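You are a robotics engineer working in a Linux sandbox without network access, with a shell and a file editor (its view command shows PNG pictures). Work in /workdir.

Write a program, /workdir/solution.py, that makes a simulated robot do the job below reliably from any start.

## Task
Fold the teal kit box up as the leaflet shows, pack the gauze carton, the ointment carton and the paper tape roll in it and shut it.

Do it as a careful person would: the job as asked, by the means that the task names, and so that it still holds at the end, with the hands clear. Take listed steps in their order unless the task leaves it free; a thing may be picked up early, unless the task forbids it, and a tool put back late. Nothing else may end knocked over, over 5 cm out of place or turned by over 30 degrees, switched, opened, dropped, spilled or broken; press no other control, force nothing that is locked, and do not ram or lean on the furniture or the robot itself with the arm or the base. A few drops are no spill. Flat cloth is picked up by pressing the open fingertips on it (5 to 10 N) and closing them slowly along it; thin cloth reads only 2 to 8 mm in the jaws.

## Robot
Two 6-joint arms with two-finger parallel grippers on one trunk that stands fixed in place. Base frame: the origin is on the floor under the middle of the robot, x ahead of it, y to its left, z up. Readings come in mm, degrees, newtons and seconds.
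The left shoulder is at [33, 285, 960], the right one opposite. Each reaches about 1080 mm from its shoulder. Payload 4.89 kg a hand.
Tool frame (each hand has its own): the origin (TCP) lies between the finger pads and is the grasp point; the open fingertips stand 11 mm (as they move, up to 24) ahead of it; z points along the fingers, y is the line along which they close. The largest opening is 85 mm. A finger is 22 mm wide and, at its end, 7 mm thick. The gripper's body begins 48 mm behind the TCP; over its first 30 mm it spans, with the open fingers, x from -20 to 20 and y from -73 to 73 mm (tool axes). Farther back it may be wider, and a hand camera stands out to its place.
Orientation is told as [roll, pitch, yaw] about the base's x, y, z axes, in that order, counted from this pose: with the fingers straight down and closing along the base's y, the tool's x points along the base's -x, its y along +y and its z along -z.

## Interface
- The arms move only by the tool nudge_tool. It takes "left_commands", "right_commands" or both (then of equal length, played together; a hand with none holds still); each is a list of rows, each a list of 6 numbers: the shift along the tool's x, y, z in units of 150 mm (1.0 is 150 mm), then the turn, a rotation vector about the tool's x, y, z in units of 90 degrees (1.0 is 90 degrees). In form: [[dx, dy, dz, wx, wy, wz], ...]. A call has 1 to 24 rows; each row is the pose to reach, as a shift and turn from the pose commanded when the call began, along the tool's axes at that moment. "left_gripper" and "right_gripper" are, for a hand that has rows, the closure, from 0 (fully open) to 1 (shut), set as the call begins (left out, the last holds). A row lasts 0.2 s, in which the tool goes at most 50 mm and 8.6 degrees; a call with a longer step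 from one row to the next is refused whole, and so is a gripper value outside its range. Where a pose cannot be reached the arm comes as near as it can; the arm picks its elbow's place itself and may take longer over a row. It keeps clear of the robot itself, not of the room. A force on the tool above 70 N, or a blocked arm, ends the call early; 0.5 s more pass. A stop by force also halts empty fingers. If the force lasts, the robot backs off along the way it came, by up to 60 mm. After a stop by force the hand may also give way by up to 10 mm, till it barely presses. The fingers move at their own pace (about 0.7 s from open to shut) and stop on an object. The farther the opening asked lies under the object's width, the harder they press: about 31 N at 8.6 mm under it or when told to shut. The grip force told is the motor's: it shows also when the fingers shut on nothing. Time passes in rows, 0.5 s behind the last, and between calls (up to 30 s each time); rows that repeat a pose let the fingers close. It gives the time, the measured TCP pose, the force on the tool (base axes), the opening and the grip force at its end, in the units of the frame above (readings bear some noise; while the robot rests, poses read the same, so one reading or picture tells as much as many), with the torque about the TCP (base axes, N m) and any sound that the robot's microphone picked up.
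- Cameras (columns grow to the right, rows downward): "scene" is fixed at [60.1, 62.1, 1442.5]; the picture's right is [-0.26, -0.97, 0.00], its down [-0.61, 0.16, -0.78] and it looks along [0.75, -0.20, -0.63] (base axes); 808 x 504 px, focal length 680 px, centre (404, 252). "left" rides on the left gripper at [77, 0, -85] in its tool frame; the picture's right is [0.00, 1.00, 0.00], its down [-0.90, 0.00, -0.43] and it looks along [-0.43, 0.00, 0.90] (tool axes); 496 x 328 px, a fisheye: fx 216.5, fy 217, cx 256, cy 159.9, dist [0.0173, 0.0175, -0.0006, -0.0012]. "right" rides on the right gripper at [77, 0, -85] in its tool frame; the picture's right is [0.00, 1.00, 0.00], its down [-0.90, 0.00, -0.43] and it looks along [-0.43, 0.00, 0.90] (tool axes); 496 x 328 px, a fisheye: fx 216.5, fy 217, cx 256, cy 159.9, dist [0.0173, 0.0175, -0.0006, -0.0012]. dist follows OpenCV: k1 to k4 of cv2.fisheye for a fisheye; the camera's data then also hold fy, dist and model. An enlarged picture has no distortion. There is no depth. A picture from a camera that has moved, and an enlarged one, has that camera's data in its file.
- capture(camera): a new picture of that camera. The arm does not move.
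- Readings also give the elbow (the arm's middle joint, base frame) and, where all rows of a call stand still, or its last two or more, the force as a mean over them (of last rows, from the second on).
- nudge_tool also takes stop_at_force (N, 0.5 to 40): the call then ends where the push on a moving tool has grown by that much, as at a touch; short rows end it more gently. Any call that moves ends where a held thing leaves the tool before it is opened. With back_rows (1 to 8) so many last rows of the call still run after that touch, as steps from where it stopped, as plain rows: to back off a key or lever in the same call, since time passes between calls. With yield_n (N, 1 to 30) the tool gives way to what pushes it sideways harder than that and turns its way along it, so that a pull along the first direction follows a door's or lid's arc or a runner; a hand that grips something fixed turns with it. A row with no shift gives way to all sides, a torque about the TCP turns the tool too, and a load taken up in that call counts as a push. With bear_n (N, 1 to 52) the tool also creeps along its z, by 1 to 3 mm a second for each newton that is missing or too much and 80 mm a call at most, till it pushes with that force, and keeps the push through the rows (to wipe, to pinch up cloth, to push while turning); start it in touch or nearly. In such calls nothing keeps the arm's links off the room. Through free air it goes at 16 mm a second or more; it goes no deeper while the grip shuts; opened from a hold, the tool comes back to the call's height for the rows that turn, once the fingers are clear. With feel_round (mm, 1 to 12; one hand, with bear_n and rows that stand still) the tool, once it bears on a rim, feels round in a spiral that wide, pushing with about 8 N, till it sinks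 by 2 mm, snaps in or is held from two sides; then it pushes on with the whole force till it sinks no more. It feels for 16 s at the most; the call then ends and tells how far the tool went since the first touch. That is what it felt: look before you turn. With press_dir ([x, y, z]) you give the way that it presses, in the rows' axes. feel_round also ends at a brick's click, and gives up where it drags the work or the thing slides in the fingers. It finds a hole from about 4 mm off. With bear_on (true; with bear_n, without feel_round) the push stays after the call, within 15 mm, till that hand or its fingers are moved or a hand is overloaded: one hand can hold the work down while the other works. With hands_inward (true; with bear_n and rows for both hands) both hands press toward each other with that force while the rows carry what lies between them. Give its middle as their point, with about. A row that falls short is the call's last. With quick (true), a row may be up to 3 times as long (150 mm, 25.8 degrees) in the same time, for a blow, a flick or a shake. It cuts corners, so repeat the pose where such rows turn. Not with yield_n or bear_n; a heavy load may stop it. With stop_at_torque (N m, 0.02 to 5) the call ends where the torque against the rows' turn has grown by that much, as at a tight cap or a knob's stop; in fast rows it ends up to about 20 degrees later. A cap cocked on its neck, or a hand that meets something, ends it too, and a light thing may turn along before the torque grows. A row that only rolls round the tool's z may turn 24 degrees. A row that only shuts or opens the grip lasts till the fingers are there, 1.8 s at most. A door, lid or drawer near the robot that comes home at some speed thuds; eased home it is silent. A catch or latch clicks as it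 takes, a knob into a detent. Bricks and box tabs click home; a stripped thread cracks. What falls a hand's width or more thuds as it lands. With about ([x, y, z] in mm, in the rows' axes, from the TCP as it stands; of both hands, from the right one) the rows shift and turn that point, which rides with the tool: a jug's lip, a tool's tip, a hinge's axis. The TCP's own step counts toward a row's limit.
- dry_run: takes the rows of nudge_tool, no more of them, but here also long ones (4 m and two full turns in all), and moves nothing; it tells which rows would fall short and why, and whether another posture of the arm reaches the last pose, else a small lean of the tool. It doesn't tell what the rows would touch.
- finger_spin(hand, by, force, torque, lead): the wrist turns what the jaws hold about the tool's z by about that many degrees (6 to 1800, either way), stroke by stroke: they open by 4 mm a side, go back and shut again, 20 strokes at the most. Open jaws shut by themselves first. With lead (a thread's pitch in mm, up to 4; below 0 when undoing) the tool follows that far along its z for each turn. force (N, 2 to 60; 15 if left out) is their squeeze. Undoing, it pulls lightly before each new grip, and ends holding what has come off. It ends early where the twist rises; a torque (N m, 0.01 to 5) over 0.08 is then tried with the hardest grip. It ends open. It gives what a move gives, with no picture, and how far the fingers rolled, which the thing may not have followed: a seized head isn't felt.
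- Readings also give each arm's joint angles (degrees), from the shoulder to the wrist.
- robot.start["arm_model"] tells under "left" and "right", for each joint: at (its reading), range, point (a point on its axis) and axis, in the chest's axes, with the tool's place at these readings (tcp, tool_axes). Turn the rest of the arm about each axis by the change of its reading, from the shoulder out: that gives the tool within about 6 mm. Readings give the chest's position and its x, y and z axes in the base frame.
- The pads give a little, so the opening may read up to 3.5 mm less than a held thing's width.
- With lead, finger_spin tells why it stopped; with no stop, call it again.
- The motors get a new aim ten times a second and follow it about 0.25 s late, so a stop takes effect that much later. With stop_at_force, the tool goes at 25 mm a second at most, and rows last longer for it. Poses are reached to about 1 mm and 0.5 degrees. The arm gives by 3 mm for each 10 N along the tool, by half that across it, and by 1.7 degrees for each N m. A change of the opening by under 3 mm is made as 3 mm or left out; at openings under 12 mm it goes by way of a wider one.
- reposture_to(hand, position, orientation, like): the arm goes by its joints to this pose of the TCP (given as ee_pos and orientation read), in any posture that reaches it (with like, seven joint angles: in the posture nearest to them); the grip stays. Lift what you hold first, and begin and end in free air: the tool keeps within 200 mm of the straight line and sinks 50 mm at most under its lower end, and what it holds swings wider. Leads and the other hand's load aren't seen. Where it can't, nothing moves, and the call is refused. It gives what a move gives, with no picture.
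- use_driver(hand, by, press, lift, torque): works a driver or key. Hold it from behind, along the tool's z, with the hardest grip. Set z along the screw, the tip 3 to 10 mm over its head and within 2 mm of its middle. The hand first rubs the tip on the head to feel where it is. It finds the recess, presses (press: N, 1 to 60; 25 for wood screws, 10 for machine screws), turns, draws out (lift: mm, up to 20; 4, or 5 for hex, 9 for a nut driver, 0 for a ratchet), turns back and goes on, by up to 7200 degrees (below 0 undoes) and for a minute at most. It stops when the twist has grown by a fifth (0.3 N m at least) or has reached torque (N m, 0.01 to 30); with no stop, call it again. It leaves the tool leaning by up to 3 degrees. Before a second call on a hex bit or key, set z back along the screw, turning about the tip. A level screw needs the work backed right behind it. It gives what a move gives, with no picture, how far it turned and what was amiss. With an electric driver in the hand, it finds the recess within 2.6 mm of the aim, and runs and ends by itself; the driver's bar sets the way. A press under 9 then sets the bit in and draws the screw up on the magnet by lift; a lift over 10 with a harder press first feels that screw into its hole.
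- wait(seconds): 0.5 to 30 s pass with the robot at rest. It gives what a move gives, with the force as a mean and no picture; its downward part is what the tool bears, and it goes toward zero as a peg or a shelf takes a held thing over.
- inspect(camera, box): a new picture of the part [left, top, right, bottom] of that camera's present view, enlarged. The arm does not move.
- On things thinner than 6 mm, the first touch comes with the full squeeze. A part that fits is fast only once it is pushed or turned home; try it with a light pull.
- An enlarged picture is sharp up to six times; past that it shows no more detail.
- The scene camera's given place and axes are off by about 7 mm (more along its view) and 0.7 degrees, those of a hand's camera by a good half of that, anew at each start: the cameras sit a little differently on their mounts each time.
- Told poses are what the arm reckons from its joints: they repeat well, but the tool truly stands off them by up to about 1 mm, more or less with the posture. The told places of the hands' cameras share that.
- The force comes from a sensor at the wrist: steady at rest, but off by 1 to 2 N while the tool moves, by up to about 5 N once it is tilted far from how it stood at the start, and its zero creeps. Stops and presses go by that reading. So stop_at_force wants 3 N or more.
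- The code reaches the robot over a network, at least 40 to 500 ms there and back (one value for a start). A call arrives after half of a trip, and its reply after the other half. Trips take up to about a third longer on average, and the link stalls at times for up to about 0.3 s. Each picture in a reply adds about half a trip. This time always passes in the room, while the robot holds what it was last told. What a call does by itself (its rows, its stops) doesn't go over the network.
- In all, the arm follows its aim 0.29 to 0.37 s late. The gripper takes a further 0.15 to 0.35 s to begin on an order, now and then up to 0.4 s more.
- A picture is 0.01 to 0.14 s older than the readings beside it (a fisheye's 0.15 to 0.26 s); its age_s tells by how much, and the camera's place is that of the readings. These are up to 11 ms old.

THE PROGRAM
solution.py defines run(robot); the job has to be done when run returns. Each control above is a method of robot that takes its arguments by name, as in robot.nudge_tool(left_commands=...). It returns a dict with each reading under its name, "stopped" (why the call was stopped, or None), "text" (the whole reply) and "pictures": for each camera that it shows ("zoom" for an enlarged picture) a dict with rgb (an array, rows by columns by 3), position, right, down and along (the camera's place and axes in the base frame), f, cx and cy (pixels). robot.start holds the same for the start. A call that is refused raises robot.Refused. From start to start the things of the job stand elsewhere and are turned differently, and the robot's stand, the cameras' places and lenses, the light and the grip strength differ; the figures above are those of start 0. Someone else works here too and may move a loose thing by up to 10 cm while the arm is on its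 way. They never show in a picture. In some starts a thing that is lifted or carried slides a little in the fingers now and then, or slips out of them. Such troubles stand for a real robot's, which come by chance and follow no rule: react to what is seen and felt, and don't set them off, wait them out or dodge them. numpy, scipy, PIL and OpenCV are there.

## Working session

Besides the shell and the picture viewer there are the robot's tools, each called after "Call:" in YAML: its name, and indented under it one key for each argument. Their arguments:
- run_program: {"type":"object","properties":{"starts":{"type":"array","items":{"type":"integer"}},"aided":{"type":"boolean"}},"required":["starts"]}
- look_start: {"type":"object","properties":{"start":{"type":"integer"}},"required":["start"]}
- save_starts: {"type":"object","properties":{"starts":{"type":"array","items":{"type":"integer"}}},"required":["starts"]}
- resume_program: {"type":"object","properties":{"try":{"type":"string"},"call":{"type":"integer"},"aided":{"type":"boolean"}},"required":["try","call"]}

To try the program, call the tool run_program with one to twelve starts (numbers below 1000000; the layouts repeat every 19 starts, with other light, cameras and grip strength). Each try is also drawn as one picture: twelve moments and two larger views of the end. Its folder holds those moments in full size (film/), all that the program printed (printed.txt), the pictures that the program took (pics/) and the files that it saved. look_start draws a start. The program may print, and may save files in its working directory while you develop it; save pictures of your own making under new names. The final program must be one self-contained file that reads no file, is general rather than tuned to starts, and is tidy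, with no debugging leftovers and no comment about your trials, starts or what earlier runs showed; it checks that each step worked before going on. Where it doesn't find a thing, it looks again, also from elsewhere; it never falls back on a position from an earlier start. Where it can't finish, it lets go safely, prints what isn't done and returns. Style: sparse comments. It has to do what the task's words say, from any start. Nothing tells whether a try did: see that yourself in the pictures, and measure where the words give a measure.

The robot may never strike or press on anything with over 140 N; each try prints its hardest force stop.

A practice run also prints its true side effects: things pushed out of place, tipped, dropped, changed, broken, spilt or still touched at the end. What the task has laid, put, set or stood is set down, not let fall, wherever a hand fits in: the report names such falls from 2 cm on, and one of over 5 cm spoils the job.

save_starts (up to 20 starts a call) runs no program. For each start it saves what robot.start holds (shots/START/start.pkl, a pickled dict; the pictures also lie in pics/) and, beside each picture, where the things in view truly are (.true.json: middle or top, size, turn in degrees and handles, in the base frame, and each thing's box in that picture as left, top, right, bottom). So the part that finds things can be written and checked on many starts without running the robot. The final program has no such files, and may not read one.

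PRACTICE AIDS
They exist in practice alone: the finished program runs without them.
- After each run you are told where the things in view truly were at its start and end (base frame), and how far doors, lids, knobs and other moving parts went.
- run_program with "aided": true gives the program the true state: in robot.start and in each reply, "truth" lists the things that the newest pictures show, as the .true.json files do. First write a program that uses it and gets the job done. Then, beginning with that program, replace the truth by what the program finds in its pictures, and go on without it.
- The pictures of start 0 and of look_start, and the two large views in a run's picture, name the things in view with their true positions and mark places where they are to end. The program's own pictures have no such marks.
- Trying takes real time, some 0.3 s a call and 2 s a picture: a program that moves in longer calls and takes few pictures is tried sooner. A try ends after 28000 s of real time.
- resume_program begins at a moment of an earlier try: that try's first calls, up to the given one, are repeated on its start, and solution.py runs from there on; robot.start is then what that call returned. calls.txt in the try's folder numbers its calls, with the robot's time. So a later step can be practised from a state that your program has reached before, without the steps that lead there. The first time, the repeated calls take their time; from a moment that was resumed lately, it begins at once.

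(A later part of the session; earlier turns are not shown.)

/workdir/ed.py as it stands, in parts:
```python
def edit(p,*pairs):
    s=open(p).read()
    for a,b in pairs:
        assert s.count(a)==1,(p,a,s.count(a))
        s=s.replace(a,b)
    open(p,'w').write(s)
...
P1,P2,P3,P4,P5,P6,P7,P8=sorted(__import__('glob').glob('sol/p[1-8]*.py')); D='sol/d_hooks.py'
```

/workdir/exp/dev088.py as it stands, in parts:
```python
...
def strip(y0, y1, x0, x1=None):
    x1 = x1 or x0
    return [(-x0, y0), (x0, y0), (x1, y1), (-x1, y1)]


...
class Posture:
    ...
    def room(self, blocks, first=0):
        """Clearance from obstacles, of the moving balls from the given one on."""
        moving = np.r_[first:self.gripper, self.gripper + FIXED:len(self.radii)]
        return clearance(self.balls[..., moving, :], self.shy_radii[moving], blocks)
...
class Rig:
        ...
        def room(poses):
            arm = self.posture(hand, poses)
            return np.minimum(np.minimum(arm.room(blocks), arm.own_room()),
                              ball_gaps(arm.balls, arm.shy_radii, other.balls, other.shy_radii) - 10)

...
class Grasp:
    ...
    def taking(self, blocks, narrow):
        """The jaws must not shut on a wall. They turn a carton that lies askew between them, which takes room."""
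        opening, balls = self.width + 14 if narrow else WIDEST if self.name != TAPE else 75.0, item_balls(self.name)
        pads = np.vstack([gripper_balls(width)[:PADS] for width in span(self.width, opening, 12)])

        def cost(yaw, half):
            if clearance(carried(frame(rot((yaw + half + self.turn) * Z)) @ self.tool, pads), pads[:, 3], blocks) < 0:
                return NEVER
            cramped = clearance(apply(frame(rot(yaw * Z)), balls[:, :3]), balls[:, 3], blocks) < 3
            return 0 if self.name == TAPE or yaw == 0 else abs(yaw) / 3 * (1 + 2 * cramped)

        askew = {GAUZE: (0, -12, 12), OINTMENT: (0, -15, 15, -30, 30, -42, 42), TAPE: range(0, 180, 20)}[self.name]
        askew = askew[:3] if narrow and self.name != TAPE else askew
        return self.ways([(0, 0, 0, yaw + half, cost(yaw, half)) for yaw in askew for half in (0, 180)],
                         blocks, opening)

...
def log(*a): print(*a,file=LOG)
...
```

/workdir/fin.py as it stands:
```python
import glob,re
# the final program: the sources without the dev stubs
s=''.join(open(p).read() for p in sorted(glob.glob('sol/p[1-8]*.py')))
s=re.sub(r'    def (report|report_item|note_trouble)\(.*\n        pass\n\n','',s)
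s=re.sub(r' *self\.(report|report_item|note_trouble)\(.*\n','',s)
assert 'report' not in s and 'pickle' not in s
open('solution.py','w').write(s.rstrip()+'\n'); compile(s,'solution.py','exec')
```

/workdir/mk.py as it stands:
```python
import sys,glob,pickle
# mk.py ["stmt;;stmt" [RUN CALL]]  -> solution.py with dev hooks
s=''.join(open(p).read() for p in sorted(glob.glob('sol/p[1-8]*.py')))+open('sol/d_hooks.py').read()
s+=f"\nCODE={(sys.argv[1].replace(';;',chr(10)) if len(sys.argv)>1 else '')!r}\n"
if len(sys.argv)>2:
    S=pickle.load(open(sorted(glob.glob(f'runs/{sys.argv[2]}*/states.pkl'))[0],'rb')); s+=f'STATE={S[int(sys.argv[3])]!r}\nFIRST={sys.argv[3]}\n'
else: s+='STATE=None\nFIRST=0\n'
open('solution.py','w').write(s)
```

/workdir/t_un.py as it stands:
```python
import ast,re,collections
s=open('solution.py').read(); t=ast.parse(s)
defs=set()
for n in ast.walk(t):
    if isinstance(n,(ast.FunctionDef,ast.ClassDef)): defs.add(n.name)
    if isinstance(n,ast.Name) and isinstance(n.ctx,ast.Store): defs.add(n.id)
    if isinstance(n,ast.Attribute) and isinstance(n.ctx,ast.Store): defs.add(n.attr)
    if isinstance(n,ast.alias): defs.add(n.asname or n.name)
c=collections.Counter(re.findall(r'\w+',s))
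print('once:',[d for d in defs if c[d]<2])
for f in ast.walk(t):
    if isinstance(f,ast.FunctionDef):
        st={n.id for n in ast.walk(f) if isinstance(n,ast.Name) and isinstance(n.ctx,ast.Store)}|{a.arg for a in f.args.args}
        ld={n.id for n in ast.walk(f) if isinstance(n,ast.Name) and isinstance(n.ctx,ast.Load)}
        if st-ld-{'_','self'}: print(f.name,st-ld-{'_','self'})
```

```bash
cd /workdir && grep -n "SIZES" sol/p1*.py sol/p3*.py sol/p4*.py | head -3; cat > t_ask.py <<'E'
import glob,re
for f in sorted(glob.glob('runs/*/log.txt')):
    L=open(f).read().splitlines(); cur=None
    for i,l in enumerate(L):
        if 'shift_item' in l and l.startswith('#'): cur=l.split()[2]
        m=re.search(r'plan (\w) turn (\d+) lean (\S+) \[0, 0, 0, (-?\d+)\]',l)
        if m and cur in('gauze','ointment') and int(m[4])%180!=0:
            nxt=[x.strip() for x in L[i+1:i+7]]
            h=[x for x in nxt if x.startswith('holds')][:1]
            it=[x for x in nxt[2:] if cur[:5] in x][:1]
            print(f.split('/')[1],cur,m[2],m[3],m[4],h,it)
E
python t_ask.py
```

```text
sol/p4_room.py:70:SIZES = {GAUZE: (58, 55, 22), OINTMENT: (92, 28, 21), TAPE: (44, 44, 19)}
sol/p4_room.py:74:    half = np.array(SIZES[name]) * [0.5, 0.5, 1] + margin
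sol/p4_room.py:80:    length, width, height = SIZES[name]
043_start1 ointment 0 0 42 [] []
043_start12 gauze 0 -30 12 [] []
043_start2 ointment 0 -15 -15 [] ['543 ointm box -217,254,16 err [0.5 0.9] 0 z750']
043_start9 ointment 0 -30 -42 [] []
047_start26 ointment 0 -15 -15 [] ['60 ointm box -226,-239,-32 err [0.2 0.2] 0 z750']
047_start26 gauze 0 -30 -12 [] ['485 gauze box -29,-22,89 err [ 0.2 -0.8] -2 z754']
047_start29 ointment 0 42 150 [] ['438 ointm box -11,49,-0 err [ 1.  -0.4] 0 z753']
050_start0 ointment 0 -52 195 [] ['ointment carton 28 25 27.5 6.4']
051_start25 gauze 0 -30 -12 ['holds 497 42.5 42.4 0.0'] ['505 gauze box -51,562,-59 err [ 0.3 -0.4] -2 z751']
051_start30 gauze 90 -30 192 ['holds 393 52.5 58.3 15.9'] ['408 gauze box -30,-13,-3 err [ 5.4 -5.5] 0 z754']
051_start32 ointment 0 42 42 ['holds 402 22.5 27.2 23.6'] ['419 ointm box -13,48,-0 err [-0.7  0.1] 0 z753']
051_start34 ointment 0 -52 222 ['holds 444 22.5 27.7 15.7'] ['460 ointm box -25,46,0 err [-1.   0.5] -0 z753']
053_start40 ointment 0 -15 -15 ['holds 481 15.5 15.6 0.0'] ['489 ointm box -252,297,42 err [0.5 0.1] 0 z750']
058_start32 ointment 0 -42 222 [] []
059_start42 gauze 90 -52 192 ['holds 643 54.5 54.7 3.1'] []
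059_start44 gauze 0 -30 -12 ['holds 490 51.5 54.5 8.0'] ['505 gauze box -30,-19,-89 err [0.8 1. ] 0 z754']
062_start53 ointment 0 -52 222 ['holds 455 24.5 27.6 8.0'] ['470 ointm box -23,50,1 err [ 2.1 -0.7] 1 z753']
062_start59 ointment 0 15 165 ['holds 449 24.5 27.6 15.0'] ['437 ointm box -250,382,38 err [-0.8  0.2] -0 z750']
062_start64 ointment 0 -15 -15 ['holds 471 24.5 27.8 9.3'] ['487 ointm box -8,45,-0 err [1.5 0.8] 0 z753']
062_start66 ointment 0 42 150 ['holds 434 24.5 27.5 14.8'] ['450 ointm box -11,48,0 err [0.5 0.3] 0 z753']
064_start48 ointment 0 42 150 ['holds 405 27.5 27.5 7.0'] ['420 ointm box 7,47,-1 err [2. 2.] -1 z753']
064_start50 gauze 0 -30 12 ['holds 414 51.5 54.7 8.9'] ['429 gauze box -31,-18,90 err [0.5 1.5] 1 z754']
064_start51 ointment 0 42 42 ['holds 458 24.5 27.6 6.7'] ['473 ointm box 10,49,1 err [2.4 1.5] 1 z753']
064_start57 ointment 0 -42 195 ['holds 395 24.5 27.6 16.6'] ['410 ointm box -9,48,2 err [0.8 1.1] 2 z753']
064_start63 gauze 0 -30 -12 ['holds 422 54.5 56.5 5.4'] ['437 gauze box -30,-20,-87 err [1.2 0.3] -0 z754']
068_start55 ointment 0 0 150 ['holds 510 27.5 32.4 13.1'] []
070_start55 ointment 0 30 195 ['holds 579 24.5 26.8 9.0'] ['591 ointm box -49,187,85 err [ 1.6 -0.5] 0 z754 t180']
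070_start55 ointment 0 30 42 ['holds 721 24.5 26.4 8.3'] ['TROUBLE 728 Failed the ointment carton met something on its way down in pack s shift_item put']
070_start55 ointment 0 0 42 [] ['786 ointm box -51,14,-79 err [2.3 1.4] 0 z753 t180']
070_start55 ointment 0 30 30 [] ['795 ointm box -12,-10,13 err [-40.7  -9.1] 2 z753 t180']
070_start55 ointment 0 0 210 ['holds 817 24.5 26.8 8.1'] ['810 ointm box -40,16,-68 err [-2.7 -6.6] 11 z753 t180']
070_start55 ointment 0 30 30 ['holds 817 24.5 26.8 8.1'] []
072_start55 gauze 0 30 192 [] ['496 gauze box 38,-14,-66 err [10.3 -2.7] -33 z772 t90']
072_start55 gauze 0 15 192 ['holds 1180 51.5 54.0 10.6'] []
073_start55 ointment 0 30 15 [] []
075_start120 gauze 0 -30 -12 ['holds 420 51.5 54.4 10.6'] ['436 gauze box -30,-19,-90 err [1.  0.9] 0 z754 t0']
088_start126 gauze 90 -30 -12 [] ['488 gauze box -258,444,0,81 t0 err [-1.3  0.3] 1 z751 t0']
088_start126 gauze 90 -30 168 [] ['509 gauze box -258,445,0,76 t0 err [-1.5  0.2] 0 z751 t0']
088_start126 gauze 90 -15 -12 [] ['530 gauze box -257,445,0,74 t0 err [-0.9  0.8] -0 z751 t0']
088_start126 gauze 90 -15 -12 [] ['551 gauze box -257,446,0,71 t0 err [-1.2  1.1] -1 z751 t0']
```

```bash
cd /workdir && cat ed.py && PYTHONPATH=. python - <<'E'
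from ed import *
edit(P6,('''        """The jaws must not shut on a wall. They turn a carton that lies askew between them, which takes room."""''',
'''        """The jaws must not shut on a wall. They turn a carton that lies askew between them; that takes room, and
        a wide one may jam."""'''),
('''abs(yaw) / 3 * (1 + 2 * cramped)''','''abs(yaw) * (self.width / 48) ** 2 * (1 + 2 * cramped)'''))
E
python mk.py "V=j.better_pictures(apply(j.box.T,40*Y));;j.box=fit_box(j.box,V,reaches=(20,12,8,5,3,2),cameras=j.rig.errors)[0];;j.stale=True;;for n in SIZES: j.put_in(n);;j.close();;j.let_go()" ../exp/s126 427
```

```text
def edit(p,*pairs):
    s=open(p).read()
    for a,b in pairs:
        assert s.count(a)==1,(p,a,s.count(a))
        s=s.replace(a,b)
    open(p,'w').write(s)
def between(p,a,b):
    s=open(p).read(); i=s.index(a); return s[i:s.index(b,i)] if b else s[i:]
P1,P2,P3,P4,P5,P6,P7,P8=sorted(__import__('glob').glob('sol/p[1-8]*.py')); D='sol/d_hooks.py'
```

Call:
resume_program:
  try: "084_start126"
  call: 427
  aided: true

```text
start 126: the program ran to its end; ended at 1406 s after 223 calls; force stops 0; side effects: none; picture: runs/089_start126/film.png
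truly, at the start (base frame, mm): teal kit box middle [641.0, 252.0, 741.0], turned -114.0 degrees; gauze carton middle [1068.0, 381.0, 751.0], turned -3.0 degrees; teal kit box inside top [643.0, 252.0, 743.0], turned -114.0 degrees; ointment carton middle [1007.0, 240.0, 750.0], turned -10.0 degrees; paper tape roll middle [393.0, 419.0, 749.0], turned -30.0 degrees; leaflet middle [690.0, 539.0, 873.0], turned 0.0 degrees; teal kit box right side middle [594.0, 147.0, 741.0], turned to 0.0 degrees (shut 90.0, open 0.0); teal kit box right back ear middle [683.0, 107.0, 741.0], turned to 0.0 degrees (shut 90.0, open 0.0); teal kit box left front ear middle [597.0, 398.0, 741.0], turned to -0.0 degrees (shut 90.0, open 0.0); teal kit box right front ear middle [503.0, 187.0, 741.0], turned to -0.0 degrees (shut 90.0, open 0.0); teal kit box inner wall middle [502.0, 314.0, 741.0], turned to -0.0 degrees (shut 90.0, open 0.0); teal kit box wall top middle [526.0, 303.0, 741.0], turned to -0.0 degrees (shut 90.0, open 0.0); teal kit box front wall middle [551.0, 292.0, 741.0], turned to -0.0 degrees (shut 90.0, open 0.0); teal kit box right lid wing middle [776.0, 77.0, 741.0], turned to 0.0 degrees (shut 90.0, open 0.0); teal kit box left side middle [688.0, 358.0, 741.0], turned to 0.0 degrees (shut 90.0, open 0.0); teal kit box back wall middle [731.0, 212.0, 741.0], turned to -0.0 degrees (shut 90.0, open 0.0)
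truly, at the end (base frame, mm): teal kit box middle [557.0, 217.0, 741.0], turned -95.0 degrees; gauze carton middle [540.0, 247.0, 754.0], turned -93.0 degrees; teal kit box inside top [558.0, 216.0, 743.0], turned -95.0 degrees; ointment carton middle [601.0, 222.0, 753.0], turned 85.0 degrees; paper tape roll middle [537.0, 187.0, 752.0], turned 35.0 degrees; teal kit box wall top middle [486.0, 222.0, 790.0], turned to 86.2 degrees (shut 90.0, open 0.0); teal kit box lid flap middle [494.0, 222.0, 773.0], turned to 88.1 degrees (shut 90.0, open 0.0); teal kit box front wall middle [483.0, 223.0, 766.0], turned to 89.4 degrees (shut 90.0, open 0.0); teal kit box left lid wing middle [567.0, 301.0, 773.0], turned to 97.0 degrees (shut 90.0, open 0.0); teal kit box lid middle [564.0, 216.0, 791.0], turned to 91.4 degrees (shut 90.0, open 0.0); teal kit box inner wall middle [490.0, 222.0, 766.0], turned to 93.0 degrees (shut 90.0, open 0.0); teal kit box left side middle [564.0, 308.0, 766.0], turned to 89.3 degrees (shut 90.0, open 0.0); teal kit box right front ear middle [481.0, 161.0, 765.0], turned to 89.6 degrees (shut 90.0, open 0.0)
truly, parts that move: teal kit box right side turns from 90 (shut) to 0 (open) degrees: 0 at the start, 0 to 90.5 on the way, 90.5 at the end; teal kit box right back ear turns from 90 (shut) to 0 (open) degrees: 0 at the start, 0 to 92 on the way, 90.3 at the end; teal kit box left front ear turns from 90 (shut) to 0 (open) degrees: -0 at the start, -0 to 89.6 on the way, 89.6 at the end; teal kit box right front ear turns from 90 (shut) to 0 (open) degrees: -0 at the start, -0 to 89.6 on the way, 89.6 at the end; teal kit box inner wall turns from 90 (shut) to 0 (open) degrees: -0 at the start, -0 to 94.5 on the way, 93 at the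 end; teal kit box wall top turns from 90 (shut) to 0 (open) degrees: -0 at the start, -0 to 86.5 on the way, 86.2 at the end; teal kit box front wall turns from 90 (shut) to 0 (open) degrees: -0 at the start, -0 to 90.5 on the way, 89.4 at the end; teal kit box right lid wing turns from 90 (shut) to 0 (open) degrees: 0 at the start, 0 to 96.7 on the way, 96.6 at the end
The gauze carton has to be taken anew: the fingers hold something too wide.
The gauze carton has to be taken anew: the fingers hold something too wide.
```

```bash
cd /workdir && cp final_084.py solution.py; head -30 runs/089*/log.txt
```

```text
 448 see -47,-123,0.2 err [-0.1 -0.3] 0.1 0.94/706 sd0.2
 456 gauze box -316,514,0,83 t0 err [-0.2  0.9] -1 z751 t0
#456 shift_item gauze carton
#456 draw_near gauze carton
 466 gauze box -257,445,0,85 t0 err [1.2 0.1] 0 z751 t0
   plan l turn 90 lean 30 [0, 0, 0, 168] [-30, -20, 3, 0]
 471 gauze box -258,444,0,84 t0 err [0.7 0.6] -1 z751 t0
 480 see -47,-124,0.2 err [-0.4 -0.2] 0.1 0.93/510 sd0.2
 486 gauze box -258,443,0,80 t0 err [-1.5  0. ] -0 z751 t0
   plan l turn 90 lean -30 [0, 0, 0, -12] [-30, -20, 3, 0]
 491 gauze box -259,446,0,79 t0 err [1. 1.] -1 z751 t0
 500 see -47,-123,0.2 err [-0.4 -0.2] 0.1 0.94/510 sd0.2
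 507 gauze box -257,444,0,76 t0 err [-0.4  0.7] -0 z751 t0
   plan l turn 90 lean -30 [0, 0, 0, 0] [-30, -20, 3, 0]
 513 gauze box -258,446,0,75 t0 err [1.6 1.2] -1 z751 t0
   holds 520 54.5 57.4 12.1
 525 see -47,-124,0.2 err [-0.5 -0.2] 0.0 0.92/604 sd0.2
   holds 525 54.5 57.4 12.4
 532 see -50,-125,-1.1 err [-0.8  0.1] -0.2 0.92/627 sd0.2
 535 gauze box -29,-23,3,-1 t0 err [-1.1  0.1] 0 z754 t0
#535 shift_item ointment carton
   plan l turn 0 lean -15 [0, 0, 0, 0] [-8, 44, 3, 180]
 540 ointm box -104,451,0,81 t0 err [ 0.  -0.5] 0 z750 t0
   holds 547 24.5 27.6 14.3
 552 see -50,-125,-1.1 err [-0.7  0.2] -0.2 0.87/610 sd0.2
   holds 552 24.5 27.6 14.6
 559 see -50,-125,-1.1 err [-0.6  0.2] -0.2 0.85/632 sd0.2
 562 ointm box -9,44,3,0 t0 err [ 0.  -0.3] 0 z753 t0
#562 shift_item paper tape roll
   plan r turn 0 lean -15 [0, 0, 0, 80] [32, -18, 3, 210]
```

```bash
cd /workdir && python fin.py && python t_un.py; grep -cE '.{121,}' solution.py; wc solution.py; cp solution.py final_090.py; rm -rf sol_bak090; cp -r sol sol_bak090; df -h . | tail -1
```

```text
once: ['run']
0
  2464  15223 120691 solution.py
/dev/vda        252G   13G   70G  15% /
```

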